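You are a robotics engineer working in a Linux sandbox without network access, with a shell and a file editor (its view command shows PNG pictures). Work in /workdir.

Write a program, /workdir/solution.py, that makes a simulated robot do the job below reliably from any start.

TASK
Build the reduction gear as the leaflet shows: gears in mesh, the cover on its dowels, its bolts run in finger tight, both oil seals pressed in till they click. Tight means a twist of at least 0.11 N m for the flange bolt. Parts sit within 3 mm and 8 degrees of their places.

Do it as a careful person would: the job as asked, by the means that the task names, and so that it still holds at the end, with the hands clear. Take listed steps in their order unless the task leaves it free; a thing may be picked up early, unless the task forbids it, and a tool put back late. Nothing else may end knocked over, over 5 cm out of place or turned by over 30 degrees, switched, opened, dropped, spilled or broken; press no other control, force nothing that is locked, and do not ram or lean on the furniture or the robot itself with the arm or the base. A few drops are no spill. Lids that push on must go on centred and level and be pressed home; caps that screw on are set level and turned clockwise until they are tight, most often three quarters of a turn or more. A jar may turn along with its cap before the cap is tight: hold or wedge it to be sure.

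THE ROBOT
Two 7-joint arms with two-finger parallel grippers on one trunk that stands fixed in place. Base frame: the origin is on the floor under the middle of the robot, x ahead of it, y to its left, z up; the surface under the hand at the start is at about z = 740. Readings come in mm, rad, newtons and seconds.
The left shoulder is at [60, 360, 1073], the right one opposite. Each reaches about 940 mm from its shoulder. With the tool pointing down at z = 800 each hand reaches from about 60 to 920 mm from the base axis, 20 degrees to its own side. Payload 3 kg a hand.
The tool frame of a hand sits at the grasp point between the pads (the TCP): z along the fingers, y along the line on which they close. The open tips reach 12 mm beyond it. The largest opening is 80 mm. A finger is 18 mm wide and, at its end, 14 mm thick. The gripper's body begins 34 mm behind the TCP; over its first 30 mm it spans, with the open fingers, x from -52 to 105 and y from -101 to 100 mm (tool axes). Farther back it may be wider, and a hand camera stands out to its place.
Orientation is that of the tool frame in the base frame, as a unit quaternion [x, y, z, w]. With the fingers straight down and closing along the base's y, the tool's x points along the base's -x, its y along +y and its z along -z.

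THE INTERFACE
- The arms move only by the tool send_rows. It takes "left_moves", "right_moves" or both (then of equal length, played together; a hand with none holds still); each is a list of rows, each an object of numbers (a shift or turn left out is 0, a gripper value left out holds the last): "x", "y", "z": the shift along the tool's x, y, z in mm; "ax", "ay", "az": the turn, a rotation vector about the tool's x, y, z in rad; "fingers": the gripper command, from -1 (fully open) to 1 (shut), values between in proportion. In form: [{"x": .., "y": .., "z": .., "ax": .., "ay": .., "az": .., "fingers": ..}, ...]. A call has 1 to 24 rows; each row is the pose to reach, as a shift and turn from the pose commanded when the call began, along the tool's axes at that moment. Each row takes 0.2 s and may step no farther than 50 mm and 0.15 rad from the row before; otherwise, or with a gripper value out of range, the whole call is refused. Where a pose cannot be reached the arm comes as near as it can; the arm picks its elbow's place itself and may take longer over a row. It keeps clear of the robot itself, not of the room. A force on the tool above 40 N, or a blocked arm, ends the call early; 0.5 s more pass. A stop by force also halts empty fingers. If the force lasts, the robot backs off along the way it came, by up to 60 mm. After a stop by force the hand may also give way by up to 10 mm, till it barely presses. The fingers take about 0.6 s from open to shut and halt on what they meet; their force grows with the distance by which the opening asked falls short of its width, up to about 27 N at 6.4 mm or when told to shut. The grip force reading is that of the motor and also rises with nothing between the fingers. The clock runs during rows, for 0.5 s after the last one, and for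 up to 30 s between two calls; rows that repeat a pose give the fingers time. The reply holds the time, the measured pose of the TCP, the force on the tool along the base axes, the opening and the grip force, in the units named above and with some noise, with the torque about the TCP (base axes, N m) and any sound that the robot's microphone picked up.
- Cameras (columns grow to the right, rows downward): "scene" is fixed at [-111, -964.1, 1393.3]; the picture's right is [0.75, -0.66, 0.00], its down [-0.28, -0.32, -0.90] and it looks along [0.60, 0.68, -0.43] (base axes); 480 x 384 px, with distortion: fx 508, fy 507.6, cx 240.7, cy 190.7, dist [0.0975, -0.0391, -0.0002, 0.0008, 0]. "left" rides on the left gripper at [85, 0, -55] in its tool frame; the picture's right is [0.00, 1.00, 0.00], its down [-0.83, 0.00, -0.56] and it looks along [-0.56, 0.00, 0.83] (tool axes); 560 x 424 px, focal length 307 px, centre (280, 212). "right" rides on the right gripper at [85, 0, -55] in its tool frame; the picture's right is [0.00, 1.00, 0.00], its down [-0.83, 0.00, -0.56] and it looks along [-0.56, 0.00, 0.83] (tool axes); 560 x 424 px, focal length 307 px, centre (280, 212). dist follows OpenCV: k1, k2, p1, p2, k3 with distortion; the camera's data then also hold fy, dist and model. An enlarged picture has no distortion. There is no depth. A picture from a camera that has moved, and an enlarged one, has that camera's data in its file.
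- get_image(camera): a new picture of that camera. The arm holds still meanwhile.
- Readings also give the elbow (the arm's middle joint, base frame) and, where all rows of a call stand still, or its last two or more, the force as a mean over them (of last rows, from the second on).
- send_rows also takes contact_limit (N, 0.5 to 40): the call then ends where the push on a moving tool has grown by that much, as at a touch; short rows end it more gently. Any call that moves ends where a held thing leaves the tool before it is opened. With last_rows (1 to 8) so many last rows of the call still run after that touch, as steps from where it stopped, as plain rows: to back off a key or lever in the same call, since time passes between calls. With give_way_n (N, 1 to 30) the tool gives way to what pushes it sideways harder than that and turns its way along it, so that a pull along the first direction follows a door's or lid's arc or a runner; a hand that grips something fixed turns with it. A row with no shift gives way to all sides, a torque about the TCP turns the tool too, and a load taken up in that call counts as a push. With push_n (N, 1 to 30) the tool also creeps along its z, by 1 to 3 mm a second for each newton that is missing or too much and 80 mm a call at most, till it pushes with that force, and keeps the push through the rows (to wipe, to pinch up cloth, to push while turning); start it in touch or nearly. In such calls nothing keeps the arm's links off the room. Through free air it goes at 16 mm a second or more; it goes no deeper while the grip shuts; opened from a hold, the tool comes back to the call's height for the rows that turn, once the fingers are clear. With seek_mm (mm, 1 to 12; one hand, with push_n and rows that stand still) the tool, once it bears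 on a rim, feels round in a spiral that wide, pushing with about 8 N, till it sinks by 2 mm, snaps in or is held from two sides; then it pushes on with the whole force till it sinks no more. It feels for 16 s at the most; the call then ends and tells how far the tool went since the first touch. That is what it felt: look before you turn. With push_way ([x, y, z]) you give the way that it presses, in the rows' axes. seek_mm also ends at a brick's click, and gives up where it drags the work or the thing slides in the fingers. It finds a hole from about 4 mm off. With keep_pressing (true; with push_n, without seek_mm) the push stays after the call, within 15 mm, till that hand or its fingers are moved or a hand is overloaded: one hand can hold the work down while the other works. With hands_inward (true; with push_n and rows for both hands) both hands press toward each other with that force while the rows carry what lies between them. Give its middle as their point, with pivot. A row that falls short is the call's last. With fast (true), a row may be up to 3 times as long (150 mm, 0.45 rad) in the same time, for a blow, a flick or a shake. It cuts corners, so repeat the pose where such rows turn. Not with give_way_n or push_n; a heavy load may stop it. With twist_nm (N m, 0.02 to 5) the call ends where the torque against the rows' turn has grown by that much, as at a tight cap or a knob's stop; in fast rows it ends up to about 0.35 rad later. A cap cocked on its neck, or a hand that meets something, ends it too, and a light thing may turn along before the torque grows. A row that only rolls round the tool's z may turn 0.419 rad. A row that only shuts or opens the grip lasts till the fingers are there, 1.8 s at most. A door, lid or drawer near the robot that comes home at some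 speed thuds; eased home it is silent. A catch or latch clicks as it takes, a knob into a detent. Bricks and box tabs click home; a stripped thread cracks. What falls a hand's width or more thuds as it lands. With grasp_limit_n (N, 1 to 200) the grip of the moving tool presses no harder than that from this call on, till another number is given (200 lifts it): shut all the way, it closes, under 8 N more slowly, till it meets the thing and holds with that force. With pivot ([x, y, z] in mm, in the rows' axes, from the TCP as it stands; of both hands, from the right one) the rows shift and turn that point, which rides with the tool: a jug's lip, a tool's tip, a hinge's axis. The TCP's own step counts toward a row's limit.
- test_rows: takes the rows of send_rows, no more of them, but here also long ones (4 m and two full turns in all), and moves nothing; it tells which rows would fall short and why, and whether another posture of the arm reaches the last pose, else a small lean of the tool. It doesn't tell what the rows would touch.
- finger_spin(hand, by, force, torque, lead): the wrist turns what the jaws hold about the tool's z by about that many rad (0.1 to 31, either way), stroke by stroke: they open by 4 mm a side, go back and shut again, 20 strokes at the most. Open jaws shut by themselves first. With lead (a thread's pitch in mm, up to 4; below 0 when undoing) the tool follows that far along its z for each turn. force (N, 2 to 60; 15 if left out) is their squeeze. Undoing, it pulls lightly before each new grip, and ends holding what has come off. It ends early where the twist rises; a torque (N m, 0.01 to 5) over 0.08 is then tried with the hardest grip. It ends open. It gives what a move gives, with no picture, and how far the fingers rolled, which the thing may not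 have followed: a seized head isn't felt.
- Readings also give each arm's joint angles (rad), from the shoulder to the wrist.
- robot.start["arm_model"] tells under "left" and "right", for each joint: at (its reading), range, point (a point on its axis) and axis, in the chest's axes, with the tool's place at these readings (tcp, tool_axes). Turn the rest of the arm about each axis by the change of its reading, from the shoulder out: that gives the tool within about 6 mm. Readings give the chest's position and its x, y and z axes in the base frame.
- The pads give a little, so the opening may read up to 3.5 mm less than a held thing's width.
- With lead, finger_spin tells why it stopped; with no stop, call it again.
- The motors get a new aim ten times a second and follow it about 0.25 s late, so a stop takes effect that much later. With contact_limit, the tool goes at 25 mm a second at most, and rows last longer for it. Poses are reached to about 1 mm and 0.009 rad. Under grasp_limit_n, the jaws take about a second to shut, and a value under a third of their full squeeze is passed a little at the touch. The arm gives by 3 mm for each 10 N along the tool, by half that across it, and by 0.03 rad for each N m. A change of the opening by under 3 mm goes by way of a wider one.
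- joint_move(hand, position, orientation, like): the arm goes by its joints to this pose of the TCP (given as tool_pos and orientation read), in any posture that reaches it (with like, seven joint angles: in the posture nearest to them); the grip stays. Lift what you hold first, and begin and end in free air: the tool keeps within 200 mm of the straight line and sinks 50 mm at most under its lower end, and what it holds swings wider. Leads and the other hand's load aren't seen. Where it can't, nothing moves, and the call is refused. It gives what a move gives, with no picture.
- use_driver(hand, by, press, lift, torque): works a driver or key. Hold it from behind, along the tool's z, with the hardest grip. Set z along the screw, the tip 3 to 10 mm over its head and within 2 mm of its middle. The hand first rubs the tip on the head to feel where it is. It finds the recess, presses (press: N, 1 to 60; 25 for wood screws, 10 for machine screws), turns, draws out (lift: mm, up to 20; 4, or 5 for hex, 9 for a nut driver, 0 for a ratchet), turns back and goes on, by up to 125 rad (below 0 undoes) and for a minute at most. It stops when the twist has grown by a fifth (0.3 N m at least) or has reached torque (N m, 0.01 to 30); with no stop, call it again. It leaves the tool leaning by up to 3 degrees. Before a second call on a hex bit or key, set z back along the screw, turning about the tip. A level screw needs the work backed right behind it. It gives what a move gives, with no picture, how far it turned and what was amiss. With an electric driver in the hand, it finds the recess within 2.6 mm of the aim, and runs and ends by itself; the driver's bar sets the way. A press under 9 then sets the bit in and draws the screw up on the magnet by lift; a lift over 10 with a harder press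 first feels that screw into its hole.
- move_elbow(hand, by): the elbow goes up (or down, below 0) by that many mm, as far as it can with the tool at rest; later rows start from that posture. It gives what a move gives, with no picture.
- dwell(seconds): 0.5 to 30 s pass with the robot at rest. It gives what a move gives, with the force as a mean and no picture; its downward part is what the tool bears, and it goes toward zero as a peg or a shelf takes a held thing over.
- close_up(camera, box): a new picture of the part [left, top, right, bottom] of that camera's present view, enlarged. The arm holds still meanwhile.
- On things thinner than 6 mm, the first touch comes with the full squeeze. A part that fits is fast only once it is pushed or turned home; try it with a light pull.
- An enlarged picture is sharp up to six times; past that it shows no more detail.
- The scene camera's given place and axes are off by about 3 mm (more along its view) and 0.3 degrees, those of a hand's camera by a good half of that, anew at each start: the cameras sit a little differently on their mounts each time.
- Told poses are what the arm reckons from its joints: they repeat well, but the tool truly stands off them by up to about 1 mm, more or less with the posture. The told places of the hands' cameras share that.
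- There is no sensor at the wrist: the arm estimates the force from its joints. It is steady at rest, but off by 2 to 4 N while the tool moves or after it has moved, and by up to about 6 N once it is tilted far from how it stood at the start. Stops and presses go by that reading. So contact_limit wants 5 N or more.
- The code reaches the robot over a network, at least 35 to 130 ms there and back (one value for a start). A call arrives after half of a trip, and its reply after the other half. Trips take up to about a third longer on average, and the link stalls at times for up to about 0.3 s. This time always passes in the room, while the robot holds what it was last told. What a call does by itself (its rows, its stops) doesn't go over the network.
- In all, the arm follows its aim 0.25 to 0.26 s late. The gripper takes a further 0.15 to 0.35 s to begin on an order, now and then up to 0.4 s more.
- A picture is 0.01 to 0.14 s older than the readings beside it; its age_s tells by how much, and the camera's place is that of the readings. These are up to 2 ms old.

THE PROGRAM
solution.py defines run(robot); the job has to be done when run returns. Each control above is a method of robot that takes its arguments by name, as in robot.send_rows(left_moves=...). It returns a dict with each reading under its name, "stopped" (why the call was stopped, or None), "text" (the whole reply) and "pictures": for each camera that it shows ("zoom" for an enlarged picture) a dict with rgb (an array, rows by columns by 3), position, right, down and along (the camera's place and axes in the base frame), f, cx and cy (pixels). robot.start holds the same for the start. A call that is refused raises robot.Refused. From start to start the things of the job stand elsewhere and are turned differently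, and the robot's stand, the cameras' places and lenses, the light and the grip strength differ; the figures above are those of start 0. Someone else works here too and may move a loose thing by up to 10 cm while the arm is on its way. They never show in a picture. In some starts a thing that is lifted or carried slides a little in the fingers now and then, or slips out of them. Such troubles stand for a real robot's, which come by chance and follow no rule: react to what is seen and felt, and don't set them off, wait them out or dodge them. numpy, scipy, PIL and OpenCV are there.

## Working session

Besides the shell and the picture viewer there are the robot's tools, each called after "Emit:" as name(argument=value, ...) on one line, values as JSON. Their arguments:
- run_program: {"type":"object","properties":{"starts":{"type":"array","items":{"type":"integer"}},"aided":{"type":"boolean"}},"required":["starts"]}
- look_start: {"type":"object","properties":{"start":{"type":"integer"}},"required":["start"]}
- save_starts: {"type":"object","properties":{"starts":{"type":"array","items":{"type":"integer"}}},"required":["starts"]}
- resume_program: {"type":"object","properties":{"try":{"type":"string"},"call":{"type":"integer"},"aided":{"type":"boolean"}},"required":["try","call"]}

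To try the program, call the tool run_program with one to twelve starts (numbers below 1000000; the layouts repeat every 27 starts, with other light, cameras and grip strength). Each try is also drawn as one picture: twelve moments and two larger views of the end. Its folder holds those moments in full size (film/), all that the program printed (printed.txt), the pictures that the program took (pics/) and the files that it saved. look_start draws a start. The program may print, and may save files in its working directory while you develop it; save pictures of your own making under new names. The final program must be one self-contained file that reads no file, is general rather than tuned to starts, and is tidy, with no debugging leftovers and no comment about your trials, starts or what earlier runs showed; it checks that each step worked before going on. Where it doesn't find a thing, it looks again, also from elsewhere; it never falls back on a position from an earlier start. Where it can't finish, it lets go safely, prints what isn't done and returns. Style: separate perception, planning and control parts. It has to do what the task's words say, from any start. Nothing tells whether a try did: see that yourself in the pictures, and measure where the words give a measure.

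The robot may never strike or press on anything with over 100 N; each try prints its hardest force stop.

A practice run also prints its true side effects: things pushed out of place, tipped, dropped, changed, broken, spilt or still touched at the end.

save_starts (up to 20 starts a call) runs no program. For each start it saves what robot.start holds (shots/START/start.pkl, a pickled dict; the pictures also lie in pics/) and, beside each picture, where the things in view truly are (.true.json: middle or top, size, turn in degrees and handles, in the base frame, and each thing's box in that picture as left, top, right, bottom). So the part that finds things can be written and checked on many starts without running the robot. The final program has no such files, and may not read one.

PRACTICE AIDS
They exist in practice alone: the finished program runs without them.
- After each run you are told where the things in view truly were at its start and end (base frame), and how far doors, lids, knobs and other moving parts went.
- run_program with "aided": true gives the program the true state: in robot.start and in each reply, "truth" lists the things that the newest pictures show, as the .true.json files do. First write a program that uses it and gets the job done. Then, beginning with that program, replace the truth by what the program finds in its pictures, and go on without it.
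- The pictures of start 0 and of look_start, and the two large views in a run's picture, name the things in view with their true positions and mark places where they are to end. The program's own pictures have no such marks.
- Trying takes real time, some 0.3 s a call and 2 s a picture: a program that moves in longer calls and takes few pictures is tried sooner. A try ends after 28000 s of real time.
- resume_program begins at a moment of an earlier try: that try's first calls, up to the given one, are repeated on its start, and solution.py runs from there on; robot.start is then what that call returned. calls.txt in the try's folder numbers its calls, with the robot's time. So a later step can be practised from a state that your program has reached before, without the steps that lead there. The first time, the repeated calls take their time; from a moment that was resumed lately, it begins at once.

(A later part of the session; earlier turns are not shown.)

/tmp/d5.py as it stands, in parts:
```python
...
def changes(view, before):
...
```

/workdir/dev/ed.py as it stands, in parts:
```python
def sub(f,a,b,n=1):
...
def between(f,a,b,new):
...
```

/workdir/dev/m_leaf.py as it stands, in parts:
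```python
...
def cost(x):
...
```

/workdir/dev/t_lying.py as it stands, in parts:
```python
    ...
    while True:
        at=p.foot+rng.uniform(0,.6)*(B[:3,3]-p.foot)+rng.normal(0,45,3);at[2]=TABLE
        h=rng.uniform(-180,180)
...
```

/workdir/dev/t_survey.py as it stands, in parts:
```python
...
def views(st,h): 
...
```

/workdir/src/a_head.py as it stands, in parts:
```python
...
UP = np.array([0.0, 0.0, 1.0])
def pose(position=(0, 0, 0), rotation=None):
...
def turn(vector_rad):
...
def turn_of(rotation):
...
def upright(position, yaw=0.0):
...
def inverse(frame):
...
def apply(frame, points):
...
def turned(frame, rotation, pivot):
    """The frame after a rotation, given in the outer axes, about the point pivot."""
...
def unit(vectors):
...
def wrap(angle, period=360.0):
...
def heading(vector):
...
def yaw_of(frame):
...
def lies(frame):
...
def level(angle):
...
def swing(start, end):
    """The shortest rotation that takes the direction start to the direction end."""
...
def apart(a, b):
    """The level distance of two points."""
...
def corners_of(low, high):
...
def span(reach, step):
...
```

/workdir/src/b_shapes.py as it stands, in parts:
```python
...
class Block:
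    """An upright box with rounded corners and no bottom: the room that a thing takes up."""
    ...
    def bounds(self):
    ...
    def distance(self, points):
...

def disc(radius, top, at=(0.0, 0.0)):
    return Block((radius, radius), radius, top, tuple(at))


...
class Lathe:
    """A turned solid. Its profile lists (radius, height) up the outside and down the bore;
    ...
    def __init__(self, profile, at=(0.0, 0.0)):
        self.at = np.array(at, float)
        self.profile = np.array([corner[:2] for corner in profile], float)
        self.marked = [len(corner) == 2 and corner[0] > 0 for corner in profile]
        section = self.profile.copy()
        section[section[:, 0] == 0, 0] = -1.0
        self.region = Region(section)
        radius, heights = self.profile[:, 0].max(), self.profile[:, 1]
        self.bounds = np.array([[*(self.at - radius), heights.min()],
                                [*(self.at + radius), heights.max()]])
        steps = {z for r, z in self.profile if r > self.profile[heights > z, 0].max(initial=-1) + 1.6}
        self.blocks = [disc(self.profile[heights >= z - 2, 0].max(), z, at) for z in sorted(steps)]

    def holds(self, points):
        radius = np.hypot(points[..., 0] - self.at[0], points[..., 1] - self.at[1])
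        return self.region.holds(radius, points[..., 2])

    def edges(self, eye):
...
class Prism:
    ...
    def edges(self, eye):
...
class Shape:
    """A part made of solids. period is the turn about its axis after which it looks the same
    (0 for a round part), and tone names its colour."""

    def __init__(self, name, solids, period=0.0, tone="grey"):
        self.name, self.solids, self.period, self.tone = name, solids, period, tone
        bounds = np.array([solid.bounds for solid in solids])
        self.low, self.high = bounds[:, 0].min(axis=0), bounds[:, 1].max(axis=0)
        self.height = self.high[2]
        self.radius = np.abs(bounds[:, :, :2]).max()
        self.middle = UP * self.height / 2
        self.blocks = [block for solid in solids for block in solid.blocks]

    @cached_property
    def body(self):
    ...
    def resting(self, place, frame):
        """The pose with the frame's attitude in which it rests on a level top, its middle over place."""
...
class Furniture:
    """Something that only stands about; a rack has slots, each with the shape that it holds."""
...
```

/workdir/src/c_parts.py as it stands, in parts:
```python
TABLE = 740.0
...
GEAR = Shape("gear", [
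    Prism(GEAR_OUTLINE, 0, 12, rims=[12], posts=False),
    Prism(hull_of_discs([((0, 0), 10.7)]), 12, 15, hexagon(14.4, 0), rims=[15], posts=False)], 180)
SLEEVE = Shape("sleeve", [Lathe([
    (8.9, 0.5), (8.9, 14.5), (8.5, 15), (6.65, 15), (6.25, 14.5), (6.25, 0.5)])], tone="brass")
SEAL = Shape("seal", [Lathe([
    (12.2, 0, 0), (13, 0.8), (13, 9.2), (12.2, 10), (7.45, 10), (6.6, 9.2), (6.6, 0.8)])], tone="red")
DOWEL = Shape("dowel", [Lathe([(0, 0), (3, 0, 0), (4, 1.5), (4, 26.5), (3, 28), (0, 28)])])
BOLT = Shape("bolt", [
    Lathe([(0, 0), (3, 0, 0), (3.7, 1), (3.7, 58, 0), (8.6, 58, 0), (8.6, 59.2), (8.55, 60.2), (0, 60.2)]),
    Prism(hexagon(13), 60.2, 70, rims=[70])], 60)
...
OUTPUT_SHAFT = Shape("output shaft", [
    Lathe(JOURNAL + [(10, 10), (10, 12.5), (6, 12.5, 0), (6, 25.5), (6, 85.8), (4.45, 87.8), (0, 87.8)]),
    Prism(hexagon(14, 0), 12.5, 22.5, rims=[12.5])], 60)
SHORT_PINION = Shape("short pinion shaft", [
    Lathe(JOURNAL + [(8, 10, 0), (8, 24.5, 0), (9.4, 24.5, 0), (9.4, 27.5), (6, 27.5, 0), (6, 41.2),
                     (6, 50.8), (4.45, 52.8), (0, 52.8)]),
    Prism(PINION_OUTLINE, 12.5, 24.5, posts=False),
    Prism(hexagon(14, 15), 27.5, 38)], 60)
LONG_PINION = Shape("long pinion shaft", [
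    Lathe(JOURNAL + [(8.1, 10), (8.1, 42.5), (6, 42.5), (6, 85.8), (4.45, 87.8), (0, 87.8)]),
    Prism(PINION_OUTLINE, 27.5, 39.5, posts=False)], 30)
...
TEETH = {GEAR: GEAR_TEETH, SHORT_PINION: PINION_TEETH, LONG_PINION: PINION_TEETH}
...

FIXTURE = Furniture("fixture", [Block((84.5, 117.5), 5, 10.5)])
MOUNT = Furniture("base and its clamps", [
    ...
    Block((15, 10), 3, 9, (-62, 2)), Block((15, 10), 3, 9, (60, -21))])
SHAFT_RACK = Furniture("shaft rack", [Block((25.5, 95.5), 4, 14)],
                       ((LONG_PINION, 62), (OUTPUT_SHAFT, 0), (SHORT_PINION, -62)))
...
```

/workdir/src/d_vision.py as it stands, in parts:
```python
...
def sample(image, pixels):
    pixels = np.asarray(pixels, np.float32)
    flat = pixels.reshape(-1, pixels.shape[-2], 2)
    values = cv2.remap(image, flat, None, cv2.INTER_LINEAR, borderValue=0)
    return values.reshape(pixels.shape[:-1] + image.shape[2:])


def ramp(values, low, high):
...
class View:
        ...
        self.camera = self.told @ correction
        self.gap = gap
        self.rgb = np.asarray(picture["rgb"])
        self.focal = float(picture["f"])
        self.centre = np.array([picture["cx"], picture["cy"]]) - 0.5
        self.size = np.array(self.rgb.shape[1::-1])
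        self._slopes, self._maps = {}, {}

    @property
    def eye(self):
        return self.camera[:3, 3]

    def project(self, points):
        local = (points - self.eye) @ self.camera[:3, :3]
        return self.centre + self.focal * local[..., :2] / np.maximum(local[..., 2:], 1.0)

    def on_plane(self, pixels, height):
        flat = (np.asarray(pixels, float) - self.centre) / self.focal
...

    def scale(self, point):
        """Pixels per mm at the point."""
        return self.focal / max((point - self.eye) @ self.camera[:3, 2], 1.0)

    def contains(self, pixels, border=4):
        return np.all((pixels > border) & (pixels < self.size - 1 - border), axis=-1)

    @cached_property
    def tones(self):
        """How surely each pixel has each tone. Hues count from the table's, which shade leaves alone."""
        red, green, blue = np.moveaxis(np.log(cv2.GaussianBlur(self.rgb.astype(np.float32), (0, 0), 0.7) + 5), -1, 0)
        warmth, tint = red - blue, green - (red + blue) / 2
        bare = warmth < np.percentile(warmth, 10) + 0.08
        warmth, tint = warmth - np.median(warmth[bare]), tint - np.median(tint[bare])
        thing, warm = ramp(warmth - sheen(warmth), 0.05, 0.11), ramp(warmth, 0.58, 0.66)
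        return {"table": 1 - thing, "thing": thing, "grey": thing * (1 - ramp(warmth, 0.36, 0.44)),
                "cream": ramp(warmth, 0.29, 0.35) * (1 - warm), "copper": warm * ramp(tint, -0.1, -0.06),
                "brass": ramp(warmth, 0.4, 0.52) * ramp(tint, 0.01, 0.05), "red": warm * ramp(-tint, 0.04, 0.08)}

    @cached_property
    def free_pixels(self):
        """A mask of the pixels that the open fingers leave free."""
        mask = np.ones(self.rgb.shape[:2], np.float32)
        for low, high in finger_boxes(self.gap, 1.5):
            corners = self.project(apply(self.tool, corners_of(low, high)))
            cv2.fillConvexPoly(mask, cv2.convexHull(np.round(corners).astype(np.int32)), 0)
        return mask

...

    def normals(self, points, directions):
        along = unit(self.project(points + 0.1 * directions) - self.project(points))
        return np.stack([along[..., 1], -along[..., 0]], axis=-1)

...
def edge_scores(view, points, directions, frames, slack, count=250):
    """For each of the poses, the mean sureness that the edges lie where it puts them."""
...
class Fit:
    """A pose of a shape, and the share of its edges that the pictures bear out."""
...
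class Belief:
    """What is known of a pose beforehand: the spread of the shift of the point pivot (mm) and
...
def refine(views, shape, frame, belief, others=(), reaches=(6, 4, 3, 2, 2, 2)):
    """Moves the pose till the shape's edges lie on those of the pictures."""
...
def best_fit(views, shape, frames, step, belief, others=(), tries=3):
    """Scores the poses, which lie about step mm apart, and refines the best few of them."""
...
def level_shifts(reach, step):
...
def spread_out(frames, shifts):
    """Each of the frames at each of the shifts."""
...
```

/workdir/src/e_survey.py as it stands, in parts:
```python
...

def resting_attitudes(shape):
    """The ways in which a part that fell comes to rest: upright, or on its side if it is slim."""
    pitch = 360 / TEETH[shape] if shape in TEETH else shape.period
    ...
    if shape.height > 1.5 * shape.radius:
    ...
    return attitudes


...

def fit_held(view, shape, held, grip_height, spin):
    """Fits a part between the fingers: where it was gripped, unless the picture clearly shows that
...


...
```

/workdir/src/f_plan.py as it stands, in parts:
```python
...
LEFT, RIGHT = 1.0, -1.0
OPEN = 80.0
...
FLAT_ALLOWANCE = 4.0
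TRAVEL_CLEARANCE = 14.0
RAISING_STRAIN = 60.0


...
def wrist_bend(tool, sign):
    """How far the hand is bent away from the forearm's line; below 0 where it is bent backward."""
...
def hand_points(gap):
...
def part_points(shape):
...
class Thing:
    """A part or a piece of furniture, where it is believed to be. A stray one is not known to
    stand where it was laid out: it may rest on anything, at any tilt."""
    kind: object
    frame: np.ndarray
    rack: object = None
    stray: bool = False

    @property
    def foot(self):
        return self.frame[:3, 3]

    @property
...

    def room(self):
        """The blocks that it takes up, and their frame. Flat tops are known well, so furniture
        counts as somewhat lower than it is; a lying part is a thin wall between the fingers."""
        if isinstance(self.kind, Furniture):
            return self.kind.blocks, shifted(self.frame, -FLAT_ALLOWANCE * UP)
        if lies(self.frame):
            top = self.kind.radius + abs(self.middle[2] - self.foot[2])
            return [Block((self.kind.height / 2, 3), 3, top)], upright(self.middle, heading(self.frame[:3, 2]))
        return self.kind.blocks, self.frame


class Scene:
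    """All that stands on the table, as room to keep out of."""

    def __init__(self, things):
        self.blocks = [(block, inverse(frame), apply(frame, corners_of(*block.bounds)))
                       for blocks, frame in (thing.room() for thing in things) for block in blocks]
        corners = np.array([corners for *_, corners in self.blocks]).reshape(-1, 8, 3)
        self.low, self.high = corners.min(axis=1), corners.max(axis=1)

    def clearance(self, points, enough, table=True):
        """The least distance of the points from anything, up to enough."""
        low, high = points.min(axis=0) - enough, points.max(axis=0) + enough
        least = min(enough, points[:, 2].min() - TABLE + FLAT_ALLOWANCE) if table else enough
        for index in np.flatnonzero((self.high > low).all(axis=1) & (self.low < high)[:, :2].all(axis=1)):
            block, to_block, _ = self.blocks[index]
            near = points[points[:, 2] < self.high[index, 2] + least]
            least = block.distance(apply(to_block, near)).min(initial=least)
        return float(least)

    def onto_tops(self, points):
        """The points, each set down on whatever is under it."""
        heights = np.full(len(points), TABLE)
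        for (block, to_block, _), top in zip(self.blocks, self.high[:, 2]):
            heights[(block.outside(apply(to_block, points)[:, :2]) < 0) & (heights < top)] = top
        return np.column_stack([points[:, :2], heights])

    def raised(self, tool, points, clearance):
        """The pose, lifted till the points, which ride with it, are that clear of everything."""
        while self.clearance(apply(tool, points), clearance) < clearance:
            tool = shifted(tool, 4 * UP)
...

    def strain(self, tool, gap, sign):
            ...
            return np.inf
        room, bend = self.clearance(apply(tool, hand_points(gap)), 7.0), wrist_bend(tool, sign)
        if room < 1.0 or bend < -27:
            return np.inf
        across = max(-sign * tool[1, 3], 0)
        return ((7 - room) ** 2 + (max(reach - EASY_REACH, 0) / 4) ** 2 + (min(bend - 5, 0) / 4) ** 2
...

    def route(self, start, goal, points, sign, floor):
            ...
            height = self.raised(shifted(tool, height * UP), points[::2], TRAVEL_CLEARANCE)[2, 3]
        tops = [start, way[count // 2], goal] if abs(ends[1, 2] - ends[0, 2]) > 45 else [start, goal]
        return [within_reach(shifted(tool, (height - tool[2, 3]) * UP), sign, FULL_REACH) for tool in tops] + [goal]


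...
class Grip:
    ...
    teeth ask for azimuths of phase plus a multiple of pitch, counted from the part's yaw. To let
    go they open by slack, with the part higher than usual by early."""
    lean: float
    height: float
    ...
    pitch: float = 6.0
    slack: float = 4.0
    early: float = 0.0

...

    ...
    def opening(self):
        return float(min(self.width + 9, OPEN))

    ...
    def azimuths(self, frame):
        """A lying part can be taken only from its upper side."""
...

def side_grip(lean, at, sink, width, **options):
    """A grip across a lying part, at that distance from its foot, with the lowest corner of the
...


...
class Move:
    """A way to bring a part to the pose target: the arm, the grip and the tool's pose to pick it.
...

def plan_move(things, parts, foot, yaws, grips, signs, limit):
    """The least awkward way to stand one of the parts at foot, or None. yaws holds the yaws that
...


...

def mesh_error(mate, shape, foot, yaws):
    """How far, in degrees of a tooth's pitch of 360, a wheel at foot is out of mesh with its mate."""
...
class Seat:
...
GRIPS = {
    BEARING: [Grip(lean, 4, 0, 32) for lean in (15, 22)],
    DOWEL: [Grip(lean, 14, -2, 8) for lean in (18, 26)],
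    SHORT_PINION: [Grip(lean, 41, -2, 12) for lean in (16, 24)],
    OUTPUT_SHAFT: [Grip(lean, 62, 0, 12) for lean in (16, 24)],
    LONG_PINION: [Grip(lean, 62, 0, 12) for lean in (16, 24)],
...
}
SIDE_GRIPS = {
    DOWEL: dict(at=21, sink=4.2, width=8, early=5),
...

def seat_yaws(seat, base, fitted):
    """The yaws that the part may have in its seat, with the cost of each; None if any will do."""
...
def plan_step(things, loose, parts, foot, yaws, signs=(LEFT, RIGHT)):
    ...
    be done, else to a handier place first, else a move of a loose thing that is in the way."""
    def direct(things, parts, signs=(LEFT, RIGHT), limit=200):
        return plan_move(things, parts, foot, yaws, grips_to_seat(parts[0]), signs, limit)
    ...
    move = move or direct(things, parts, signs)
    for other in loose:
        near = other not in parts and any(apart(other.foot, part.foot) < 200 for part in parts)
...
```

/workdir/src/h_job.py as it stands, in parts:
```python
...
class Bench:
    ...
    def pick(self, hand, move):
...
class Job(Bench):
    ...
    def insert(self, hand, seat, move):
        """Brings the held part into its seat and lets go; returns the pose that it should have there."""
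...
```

View /workdir/dev/a.png

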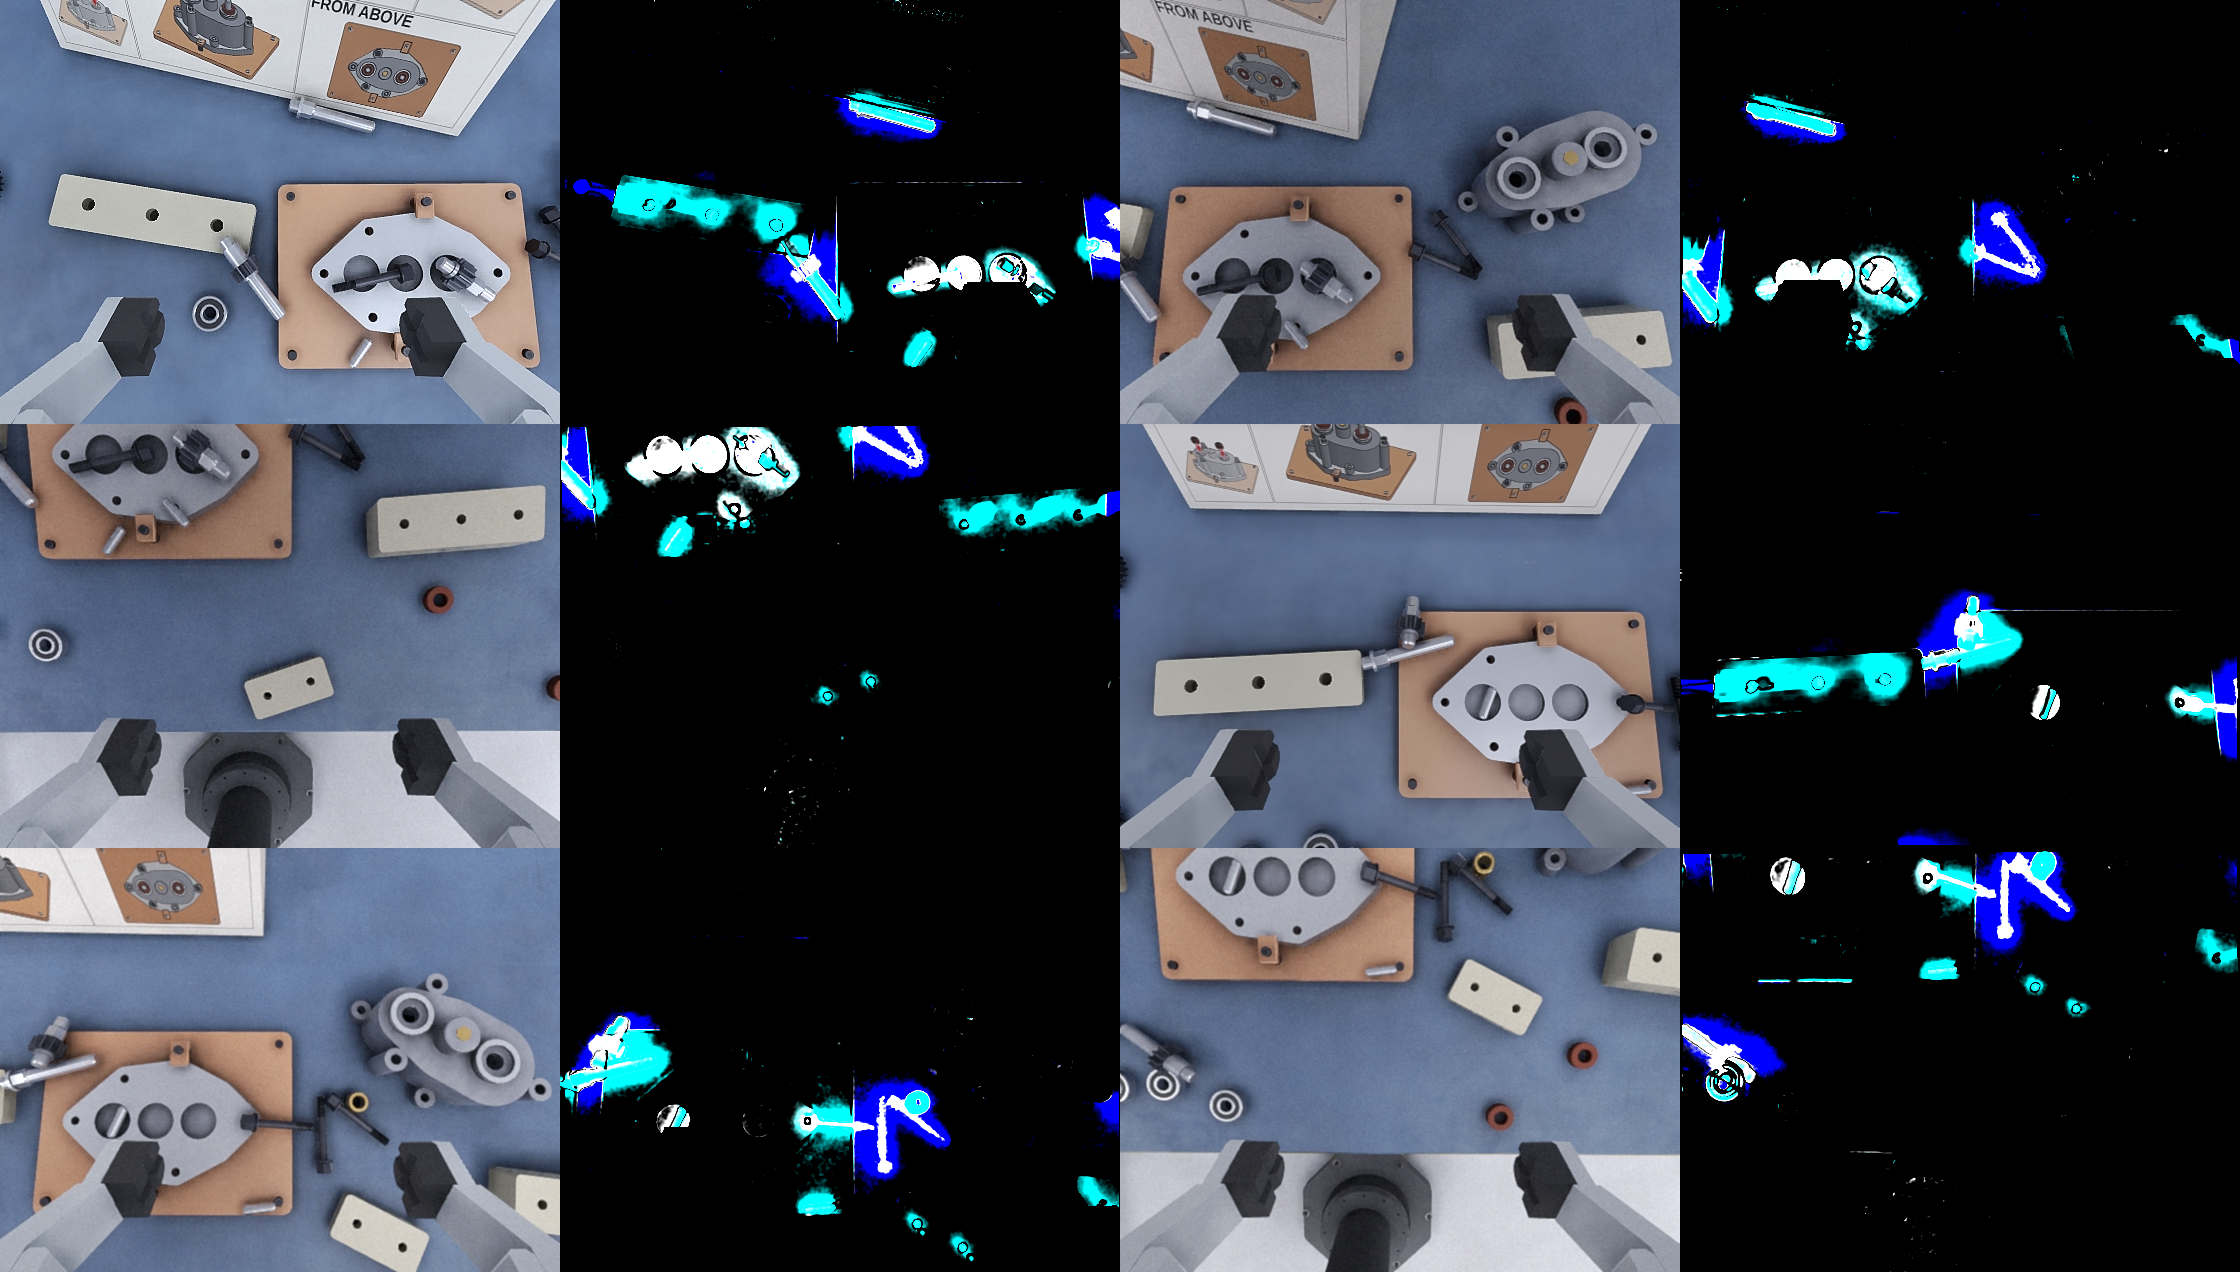

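```bash
cd /workdir; cp -r src src_028; cat > /tmp/e1.py <<'E'
import sys;sys.path.insert(0,'/workdir/dev')
from ed import *
# ---- shapes
sub('b_shapes.py','''def disc(radius, top, at=(0.0, 0.0)):''','''class ConvexBlock(Block):
    """A block whose outline is a convex polygon, with its corners listed counterclockwise."""

    def __init__(self, corners, top):
        corners = np.array(corners, float)
        half = np.ptp(corners, axis=0) / 2
        super().__init__(half, 0.0, top, corners.min(axis=0) + half)
        self.normals = unit(np.roll(corners, -1, axis=0) - corners)[:, ::-1] * (1, -1)
        self.offsets = np.sum(self.normals * corners, axis=1)

    def outside(self, xy):
        return (xy @ self.normals.T - self.offsets).max(axis=-1)


def disc(radius, top, at=(0.0, 0.0)):''')
sub('b_shapes.py','''        self.blocks = [disc(self.profile[heights >= z - 2, 0].max(), z, at) for z in sorted(steps)]
''','''        self.blocks = [disc(self.profile[heights >= z - 2, 0].max(), z, at) for z in sorted(steps)]

    def rounded(self):
        return self
''')
sub('b_shapes.py','''    def holds(self, points):
        low, high = self.bounds[:, 2]''','''    def rounded(self):
        radius, (low, high) = 0.97 * self.blocks[0].radius, self.bounds[:, 2]
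        return Lathe([(0, low), (radius, low), (radius, high), (0, high)])

    def holds(self, points):
        low, high = self.bounds[:, 2]''')
between('b_shapes.py','''    """A part made of solids.''','''        bounds = np.array([solid''','''    """A part made of solids. period is the turn about its axis after which it looks the same
    (0 for a round part). A slim one is apt to lie on its side after a fall."""

    def __init__(self, name, solids, period=0.0):
        self.name, self.solids, self.period = name, solids, period
''')
sub('b_shapes.py','''        self.middle = UP * self.height / 2
''','''        self.middle, self.size = UP * self.height / 2, max(self.height / 2, self.radius)
        self.slim = self.height > 1.5 * self.radius
''')
sub('b_shapes.py','''    @cached_property
    def body(self):''','''    @cached_property
    def rough(self):
        """The shape to look for after a fall: a slim one without teeth and flats, as it may have rolled."""
        return Shape(self.name, [solid.rounded() for solid in self.solids]) if self.slim else self

    @cached_property
    def sections(self):
        """A slim shape as a row of cylinders, each with its radius and the heights of its ends."""
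        return [(max(r0, r1), z0, z1) for solid in self.rough.solids
                for (r0, z0), (r1, z1) in zip(solid.profile[:-1], solid.profile[1:]) if z1 > z0 + 1]

    @cached_property
    def body(self):''')
sub('c_parts.py',', tone="brass")',')');sub('c_parts.py',', tone="red")',')')
between('c_parts.py','FIXTURE = Furniture','SHAFT_RACK =','''BASE_FLANK = [(9, -90), (35, -61), (54, -25), (55.5, -19), (49, 31), (46, 38), (9, 79)]
FIXTURE = Furniture("fixture", [Block((84.5, 117.5), 5, 10.5), *[disc(5, 16, at) for at in product((-72, 72), (-105, 105))]])
MOUNT = Furniture("base and its clamps", [
    ConvexBlock([(0, -94), *BASE_FLANK, (0, 84), *[(-x, y) for x, y in BASE_FLANK[::-1]]], 0),
    Block((13, 9), 3, 9, (-62, 5)), Block((13, 9), 3, 9, (62, -20.5))])
''')
# ---- vision
sub('d_vision.py','''    def normals(self, points, directions):''','''    def changes(self, before):
        """How surely each pixel shows a thing that an earlier view from about the same place did not."""
        pixels = np.stack(np.meshgrid(*map(np.arange, self.size)), axis=-1)
        earlier = before.project(self.on_plane(pixels, TABLE + 15))
        now, then = (np.log(cv2.GaussianBlur(view.rgb.astype(np.float32), (0, 0), 0.9) + 15) for view in (self, before))
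        then, seen = sample(then, earlier), self.free_pixels * sample(before.free_pixels, earlier) > 0.99
        then += np.median((now - then)[seen], axis=0)
        near = np.ones((3, 3))
        excess = np.maximum(now - cv2.dilate(then, near), cv2.erode(then, near) - now).max(axis=2)
        return ramp(excess, 0.06, 0.16) * seen * self.tones["thing"] * (1 - self.tones["copper"])

    def normals(self, points, directions):''')
between('e_survey.py','def resting_attitudes','def fit_held','''def fallen_attitudes(shape):
    """The ways in which a part comes to rest after a fall: upright or, if it is slim, lying or leaning."""
    pitch = 360 / TEETH[shape] if shape in TEETH else shape.period
    attitudes = [upright((0, 0, 0), yaw) for yaw in np.arange(0, max(pitch, 1), max(100 / shape.radius, 3))]
    if shape.slim:
        attitudes += [pose(rotation=swing(UP, level(angle) + slope * UP))
                      for angle in np.arange(0, 360, min(400 / shape.height, 12)) for slope in (-0.4, 0, 0.4, 1.1)]
    return attitudes


def find_fallen(view, before, newcomers, shape, places):
    """Poses at which a part that fell onto one of the places may rest, by what has changed since
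    the earlier view. newcomers holds the corners of the things that are known to be new."""
    mask, shape = view.changes(before).astype(np.float32), shape.rough
    for corners in newcomers:
        cv2.fillConvexPoly(mask, cv2.convexHull(np.round(view.project(corners)).astype(np.int32)), 0)
    near = cv2.dilate(cv2.erode(mask, np.ones((3, 3))), np.ones((21, 21)))
    middles = places + min(shape.radius, shape.height / 2) * UP
    middles = middles[sample(near, view.project(middles)) > 0.5]
    fits = []
    for attitude in fallen_attitudes(shape) if len(middles) else ():
        feet = middles - apply(attitude, shape.middle)
        filled = sample(mask, view.project(apply(attitude, shape.body) + feet[:, None])).mean(axis=1)
        frames, filled = spread_out([attitude], feet[filled > 0.5]), filled[filled > 0.5]
        if len(frames):
            points, directions = shape.edges(apply(inverse(frames[filled.argmax()]), view.eye))
            scores = filled * edge_scores(view, points, directions, frames, 1, 90)
            fits += [Fit(frames[index], scores[index]) for index in np.argsort(-scores)[:40]]
    return distinct(fits, shape, 10, 30)


def distinct(fits, shape, distance, count):
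    """The best of the fits, without those whose ends both lie near a better one's."""
    kept, ends = [], []
    for fit in sorted(fits, key=lambda fit: -fit.score):
        own = apply(fit.frame, [(0, 0, 0), 2 * shape.middle])
        if len(kept) < count and (not ends or np.linalg.norm(np.array(ends) - own, axis=2).max(axis=1).min() > distance):
            kept.append(fit)
            ends.append(own)
    return kept


def fit_stray(views, shape, guesses):
    """Fits a part that rests near one of the poses, at any height and tilt, in two close views."""
    shape, fits = shape.rough, []
    shifts = np.vstack([level_shifts(9, 3) + height * UP for height in span(27, 3)])
    tilts = level_shifts(18, np.clip(130 / shape.size, 3.6, 9))
    yaws = span(7, 3.5) if shape is GEAR else [0]
    for guess in guesses:
        tilted = [guess @ turned(upright((0, 0, 0), yaw), turn(np.radians(tilt)), shape.middle) for tilt in tilts for yaw in yaws]
        fits.append(best_fit(views, shape, spread_out(tilted, shifts), 3, Belief(guess, (15,) * 3, (20,) * 3, shape.middle), tries=5))
    best = max(fits, key=lambda fit: fit.score)
    return refine(views, shape, best.frame, Belief(best.frame, (5,) * 3, (10,) * 3, shape.middle))


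''')
sub('d_vision.py','''    flat = pixels.reshape(-1, pixels.shape[-2], 2)
    values = cv2.remap(image, flat, None, cv2.INTER_LINEAR, borderValue=0)
    return values.reshape(pixels.shape[:-1] + image.shape[2:])''','''    count = pixels.size // 2
    rows = np.resize(pixels, (count // 1024 + 1, 1024, 2))
    values = cv2.remap(image, rows, None, cv2.INTER_LINEAR, borderValue=0)
    return values.reshape(-1, *image.shape[2:])[:count].reshape(pixels.shape[:-1] + image.shape[2:])''')
# ---- planning
between('f_plan.py','''    """A part or a piece of furniture, where''','''    @property
    def foot''','''    """A part or a piece of furniture, where it is believed to be. A stray one is not known to
    stand where it was laid out: it may rest on anything, at any tilt. misses holds the poses of
    the tool in which it could not be taken."""
    kind: object
    frame: np.ndarray
    rack: object = None
    stray: bool = False
    misses: list = field(default_factory=list)

''')
between('f_plan.py','''    def room(self):''','''    def raised(self''','''    def room(self):
        """The blocks that it takes up, and their frame."""
        if not lies(self.frame):
            return self.kind.blocks, self.frame
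        run, rise = np.hypot(*self.frame[:2, 2]), self.frame[2, 2]
        return [Block((run * (high - low) / 2, radius), 0, radius + max(rise * low, rise * high), (run * (low + high) / 2, 0))
                for radius, low, high in self.kind.sections], upright(self.foot, heading(self.frame[:3, 2]))

    def doubt(self, tool):
        """The cost of trying again much as in a miss."""
        return sum(60 * np.exp(-np.sum((turn_of(step[:3, :3]) / 0.4) ** 2 + (step[:3, 3] / 4) ** 2))
                   for step in (inverse(miss) @ tool for miss in self.misses))


class Scene:
    """All that stands on the table, as room to keep out of. The heights of the table and of the
    furniture are known well, so they may count as lower by an allowance."""

    def __init__(self, things):
        self.blocks = [(block, frame, inverse(frame), isinstance(thing.kind, Furniture))
                       for thing in things for blocks, frame in [thing.room()] for block in blocks]
        self.corners = np.reshape([apply(frame, corners_of(*block.bounds)) for block, frame, *_ in self.blocks], (-1, 8, 3))
        self.low, self.high = self.corners.min(axis=1), self.corners.max(axis=1)

    def clearance(self, points, enough, allowance=FLAT_ALLOWANCE, table=True):
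        """The least distance of the points from anything, up to enough."""
        low, high = points.min(axis=0) - enough, points.max(axis=0) + enough
        least = min(enough, points[:, 2].min() - TABLE + allowance) if table else enough
        for index in np.flatnonzero((self.high > low).all(axis=1) & (self.low < high)[:, :2].all(axis=1)):
            block, _, to_block, flat = self.blocks[index]
            near = points[points[:, 2] < self.high[index, 2] + least] + flat * allowance * UP
            least = block.distance(apply(to_block, near)).min(initial=least)
        return float(least)

    def tops(self):
        """A fine grid of the places onto which something may fall."""
        points = np.stack(np.meshgrid(np.arange(510, 1000, 2.0), np.arange(-640, 640, 2.0), TABLE), axis=-1).reshape(-1, 3)
        for (block, _, to_block, _), top in zip(self.blocks, self.high[:, 2]):
            points[(block.outside(apply(to_block, points)[:, :2]) < 0) & (points[:, 2] < top), 2] = top
        return points[points[:, 2] < TABLE + 100]

''')
sub('f_plan.py','''        room, bend = self.clearance(apply(tool, hand_points(gap)), 7.0), wrist_bend(tool, sign)
        if room < 1.0 or bend < -27:
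            return np.inf
''','''        points, bend = apply(tool, hand_points(gap)), wrist_bend(tool, sign)
        room = self.clearance(points, 7.0) if bend > -27 else 0.0
        if room < 1.0 or (room < FLAT_ALLOWANCE and self.clearance(points, 1.0, allowance=1.5) < 1.0):
            return np.inf
''')
sub('f_plan.py','''        tops = [start, way[count // 2], goal] if abs(ends[1, 2] - ends[0, 2]) > 45 else [start, goal]
''','''        legs = int(np.abs(ends[1, 2:] - ends[0, 2:]).max() / 45) + 1
        tops = [start, *(way[leg * count // legs] for leg in range(1, legs)), goal]
''')
sub('f_plan.py','''To let
    go they open by slack, with the part higher than usual by early."""''','''They
    come to the part wider than it by spare; to let go they open by slack, with the part higher than
    usual by early."""''')
sub('f_plan.py','''    slack: float = 4.0
''','''    spare: float = 9.0
    slack: float = 4.0
''')
sub('f_plan.py','min(self.width + 9, OPEN)','min(self.width + self.spare, OPEN)')
sub('f_plan.py','def side_grip(lean, at, sink, width, **options):','def side_grip(lean, at, width, sink, **options):')
between('f_plan.py','def plan_move(','def mesh_error','''def ways_to_pick(scene, parts, grip, sign, limit):
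    """Each way to take one of the parts with that grip: its strain, the part, the azimuth and the tool's pose."""
    tools = [(part, azimuth, grip.tool(part.frame, azimuth)) for part in parts for azimuth in grip.azimuths(part.frame)]
    ways = [(scene.strain(tool, grip.opening, sign) + part.doubt(tool), part, azimuth, tool) for part, azimuth, tool in tools]
    return [way for way in ways if way[0] < limit]


def plan_move(things, parts, foot, yaws, grips, signs, limit):
    """The least awkward way to stand one of the parts at foot, or None. yaws holds the yaws that
    it may have there and the cost of each, or is None where any will do; limit is for the pick."""
    here, circle, best = Scene(things), span(180, 4), None
    for (rank, grip), sign in product(enumerate(grips), signs):
        if best is not None and best.strain < 3 * rank + 4:
            break
        picks = ways_to_pick(here, parts, grip, sign, limit)
        end = upright(foot + grip.early * UP, 0 if yaws is None else yaws[0][0])
        there = Scene([thing for thing in things if [thing] != parts] + [Thing(parts[0].kind, end)])
        strains = [min(there.strain(grip.tool(end, azimuth), grip.loose + 2, sign), 1e4) for azimuth in circle if picks]
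        for strain, part, azimuth, tool in picks:
            free = yaws is None or lies(part.frame)
            places, costs = (circle, 0.0) if free else (wrap(azimuth + yaws[0] - yaw_of(part.frame)), yaws[1])
            totals = strain + np.interp(places, circle, strains) + costs + 3 * rank
            if totals.min() < (200 if best is None else best.strain):
                target = grip.tool(end, places[totals.argmin()]) @ inverse(tool) @ part.frame
                best = Move(totals.min(), part, sign, grip, tool, target)
    return best


def free_stops(things, part, twists):
    """Poses in which the part could rest on the table, well clear of all else; the nearest first."""
    scene, shape = Scene([thing for thing in things if thing is not part]), part.kind
    places = [np.array([x, y, TABLE]) for x in range(610, 836, 45) for y in range(-405, 406, 45)]
    for place, twist in product(sorted(places, key=lambda place: apart(place, part.foot)), twists):
        stop = shape.resting(place, upright(place, twist) @ part.frame)
        if scene.clearance(apply(stop, part_points(shape)), 24, table=False) == 24:
            yield stop


def plan_detour(things, part, grips, serves, signs):
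    """A move of the part to a place on the table, or None; serves tells whether it is of use there."""
    others, here = [thing for thing in things if thing is not part], Scene(things)
    picks = [(strain + cost, sign, grip, tool) for (cost, grip), sign in product(grips, signs)
             for strain, _, _, tool in ways_to_pick(here, [part], grip, sign, 120)]
    picks = sorted(picks, key=lambda pick: pick[0])[:20]
    twists = sorted(span(180, 20)[1:] if lies(part.frame) else span(50, 25), key=abs)
    for stop in islice(free_stops(things, part, twists), len(picks) and 30 * len(twists)):
        there, change = Scene(others + [Thing(part.kind, stop)]), stop @ inverse(part.frame)
        moves = [Move(strain + there.strain(change @ tool, grip.loose + 2, sign), part, sign, grip, tool, stop, True)
                 for strain, sign, grip, tool in picks if strain < picks[0][0] + 20]
        best = min(moves, key=lambda move: move.strain)
        if best.strain < picks[0][0] + 50 and serves(others, Thing(part.kind, stop)):
            return best
    return None


''')
between('f_plan.py','SIDE_GRIPS = {','def seat_yaws','''# For a lying part: where along it the fingers may take it, with its width there.
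SIDE_HOLDS = {
    DOWEL: ((14, 8), (21, 8), (7, 8)),
    SHORT_PINION: ((48.5, 12), (18.5, 27), (0, 12)),
    OUTPUT_SHAFT: ((36, 12), (55, 12), (76, 12)),
    LONG_PINION: ((54, 12), (76, 12), (16, 16.2), (33.5, 27)),
    SLEEVE: ((7.5, 17.8),),
    BOLT: ((46, 7.4), (28, 7.4), (10, 7.4)),
}
# Grips so aslant from the side of a lying part's head that the hand can tip it upright.
RAISING_GRIPS = {
    DOWEL: side_grip(-40, 21, 8, 4.2, early=5),
    SHORT_PINION: side_grip(-40, 48.5, 12, 5.5),
    OUTPUT_SHAFT: side_grip(-40, 74, 12, 5.5),
    LONG_PINION: side_grip(-40, 74, 12, 5.5),
    SLEEVE: side_grip(-40, 7.5, 17.8, 7, early=10),
    BOLT: side_grip(-40, 46, 7.4, 6, slack=14, early=34),
}


def grips_to_shift(part):
    """The grips that will do to put the part elsewhere on the table, each with a cost."""
    if lies(part.frame):
        return [(2 * rank + cost + (9 - spare), side_grip(lean, at, width, sink, spare=spare))
                for rank, (at, width) in enumerate(SIDE_HOLDS[part.kind]) for sink, cost in ((4, 0), (1.5, 18))
                for lean in (-88, 92, -78, 102, -66, 114, -52, 128) for spare in (9, 5)]
    plain = GRIPS[part.kind]
    others = [replace(plain[0], lean=lean, height=plain[0].height + rise, spare=spare)
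              for rise, spare, lean in product((0, 2), (9, 5), (5, 20, 35, 50, -15))]
    return [(rank / 2, grip) for rank, grip in enumerate(plain + others)]


''')
between('f_plan.py','''    def direct(things, parts, signs''','''    for other in loose:''','''    def direct(things, parts, signs=(LEFT, RIGHT), limit=None):
        if lies(parts[0].frame):
            return plan_move(things, parts, foot, yaws, [RAISING_GRIPS[parts[0].kind]], signs, limit or 22)
        return plan_move(things, parts, foot, yaws, GRIPS[parts[0].kind], signs, limit or 60)

    def handy(others, stop):
        return direct(others + [stop], [stop], limit=16) is not None

    def out_of_the_way(others, stop):
        return min(apart(stop.foot, part.foot) for part in parts) > 200 and direct(others + [stop], parts) is not None

    move = direct(things, parts, signs)
    for part in parts:
        move = move or plan_detour(things, part, grips_to_shift(part), handy, signs)
    move = move or direct(things, parts, signs, 120)
''')
sub('f_plan.py','RAISING_STRAIN = 60.0\n','')
E
python /tmp/e1.py; python dev/t_names.py; cd dev; sed -i 's/rng.uniform(0,.6)/rng.uniform(0,.9)/' t_lying.py;  (timeout 550 python t_lying.py 1 27 > /tmp/p1.txt 2>&1 & timeout 550 python t_lying.py 2 27 > /tmp/p2.txt 2>&1; wait); cat /tmp/p1.txt /tmp/p2.txt | sort -k2,3 | sed 's/ pick / /g; s/ place / > /g; s/\[detour/[/'
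```

```text
undefined find_strays search
undefined SIDE_GRIPS set_down
unused ['find_fallen', 'run']
unused method Scene tops
unused local edges {'eye'}
unused local matches {'score'}
longest line 137 lines >120: 31
0 far bolt [ 623. -388.] -24 FAIL(14s)
1 far bolt [ 732. -284.] -14 FAIL(0s)
16 far bolt [ 691. -307.] -164 FAIL(20s)
2 far bolt [ 817. -249.] 62 FAIL(9s)
9 far bolt [ 789. -161.] 101 FAIL(8s)
9 far bolt [ 834. -181.] -11 FAIL(8s)
13 input shaft [745. 120.] -88 L35 az92 lean2 b46 > az92 lean2 b28 [ long pinion shaft ->[653. 314.]] | L30 az92 lean50 b71 > az80 lean-40 b63
17 input shaft [889. 334.] -65 FAIL(0s)
19 input shaft [800. 372.] -132 L28 az48 lean2 b47 > az48 lean2 b45 [ long pinion shaft ->[820. 437.]] | L27 az48 lean50 b39 > az80 lean-40 b63
5 input shaft [729. 271.] 109 L30 az109 lean2 b37 > az-31 lean2 b23 [ long pinion shaft ->[572. 382.]](4s) | L35 az149 lean50 b96 > az80 lean-40 b63
6 input shaft [776. 195.] -96 L29 az84 lean2 b48 > az44 lean2 b38 [ long pinion shaft ->[777. 210.]] | L27 az44 lean50 b47 > az80 lean-40 b63
7 input shaft [825. 324.] 75 L27 az75 lean2 b54 > az-25 lean2 b23 [ long pinion shaft ->[570. 424.]](11s) | L35 az155 lean50 b97 > az80 lean-40 b63
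1 left dowel [664. -16.] -77 L35 az103 lean2 b45 > az63 lean2 b36 [ dowel ->[661.  57.]] | L36 az63 lean50 b67 > az108 lean-40 b36
1 left dowel [681. -37.] -10 R39 az-10 lean2 b38 > az-150 lean2 b43 [ dowel ->[667.   7.]] | L34 az30 lean50 b47 > az108 lean-40 b36
16 left dowel [ 615. -148.] 82 R31 az-98 lean24 b50 > az22 lean24 b6 [ dowel ->[623.  50.]](14s) | L35 az22 lean50 b44 > az120 lean-40 b26
2 left dowel [ 696. -128.] -49 FAIL(0s)
8 left dowel [690. -61.] -93 FAIL(0s)
9 left dowel [687. -53.] -17 R50 az-17 lean2 b38 > az-137 lean2 b43 [ dowel ->[665.  10.]] | L33 az43 lean50 b56 > az96 lean-40 b46
14 middle shaft [763. 172.] 131 FAIL(7s)
17 middle shaft [736. 172.] 89 FAIL(15s)
18 middle shaft [751. 139.] -65 FAIL(9s)
3 middle shaft [873. 161.] -71 FAIL(0s)
5 middle shaft [760. 139.] 168 R50 az-12 lean50 b41 > az-84 lean-40 b58(9s)
8 middle shaft [698. 115.] 22 FAIL(22s)
0 near bolt [ 772. -165.] 105 FAIL(17s)
17 near bolt [ 686. -143.] -28 FAIL(17s)
19 near bolt [ 710. -151.] -55 FAIL(0s)
3 near bolt [ 809. -297.] 113 FAIL(17s)
6 near bolt [ 825. -202.] -38 FAIL(15s)
9 near bolt [ 717. -147.] -152 FAIL(0s)
0 near dowel [ 690. -114.] -1 R36 az-1 lean2 b34 > az-141 lean2 b37 [ dowel ->[666. -81.]] | L42 az39 lean50 b60 > az128 lean-40 b17
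10 near dowel [ 678. -102.] -138 R26 az42 lean2 b33 > az22 lean2 b30 [ dowel ->[668. -85.]] | L41 az22 lean50 b46 > az128 lean-40 b17
13 near dowel [ 727. -154.] -29 FAIL(0s)
17 near dowel [678. -26.] 64 R38 az-116 lean24 b78 > az-76 lean24 b58 [ dowel ->[658. -14.]] | R36 az-76 lean50 b86 > az-84 lean-40 b51
5 near dowel [ 672. -131.] 22 R39 az-158 lean2 b37 > az-38 lean2 b32 [ dowel ->[666. -99.]] | R32 az-38 lean50 b47 > az-84 lean-40 b51
8 near dowel [ 683. -121.] 134 R32 az-46 lean50 b50 > az-84 lean-40 b51
1 output shaft [773. 155.] -47 L46 az-47 lean24 b22 > az-47 lean24 b14 [ output shaft ->[580. 257.]] | L37 az133 lean50 b98 > az92 lean-40 b50
12 output shaft [721. 114.] -137 FAIL(0s)
12 output shaft [793. 168.] -65 FAIL(0s)
15 output shaft [862. 157.] 113 FAIL(0s)
2 output shaft [897. 282.] 74 FAIL(0s)
3 output shaft [723. 231.] -16 L40 az164 lean2 b39 > az104 lean2 b35 [ output shaft ->[689. 268.]] | L34 az104 lean50 b91 > az92 lean-40 b50
1 right bolt [ 660. -263.] -27 FAIL(11s)
16 right bolt [ 645. -115.] -95 FAIL(16s)
16 right bolt [ 699. -124.] 118 FAIL(1s)
4 right bolt [ 696. -183.] -127 FAIL(16s)
5 right bolt [ 689. -177.] 51 FAIL(18s)
7 right bolt [ 850. -209.] -155 FAIL(7s)
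12 sleeve [ 675. -293.] -76 FAIL(0s)
17 sleeve [ 970. -344.] -57 FAIL(0s)
18 sleeve [ 994. -429.] 58 FAIL(0s)
5 sleeve [ 777. -225.] 37 R34 az37 lean24 b16 > az-123 lean24 b74 [ sleeve ->[659. -39.]](5s) | L38 az57 lean50 b72 > az92 lean-40 b50
6 sleeve [ 744. -219.] 33 R38 az33 lean12 b23 > az-167 lean12 b51 [ sleeve ->[ 662. -133.]] | L36 az13 lean50 b42 > az92 lean-40 b50
7 sleeve [ 653. -304.] -165 R23 az15 lean2 b24 > az-45 lean2 b25 [ sleeve ->[ 660. -320.]] | R27 az-45 lean50 b45 > az-80 lean-40 b63
```

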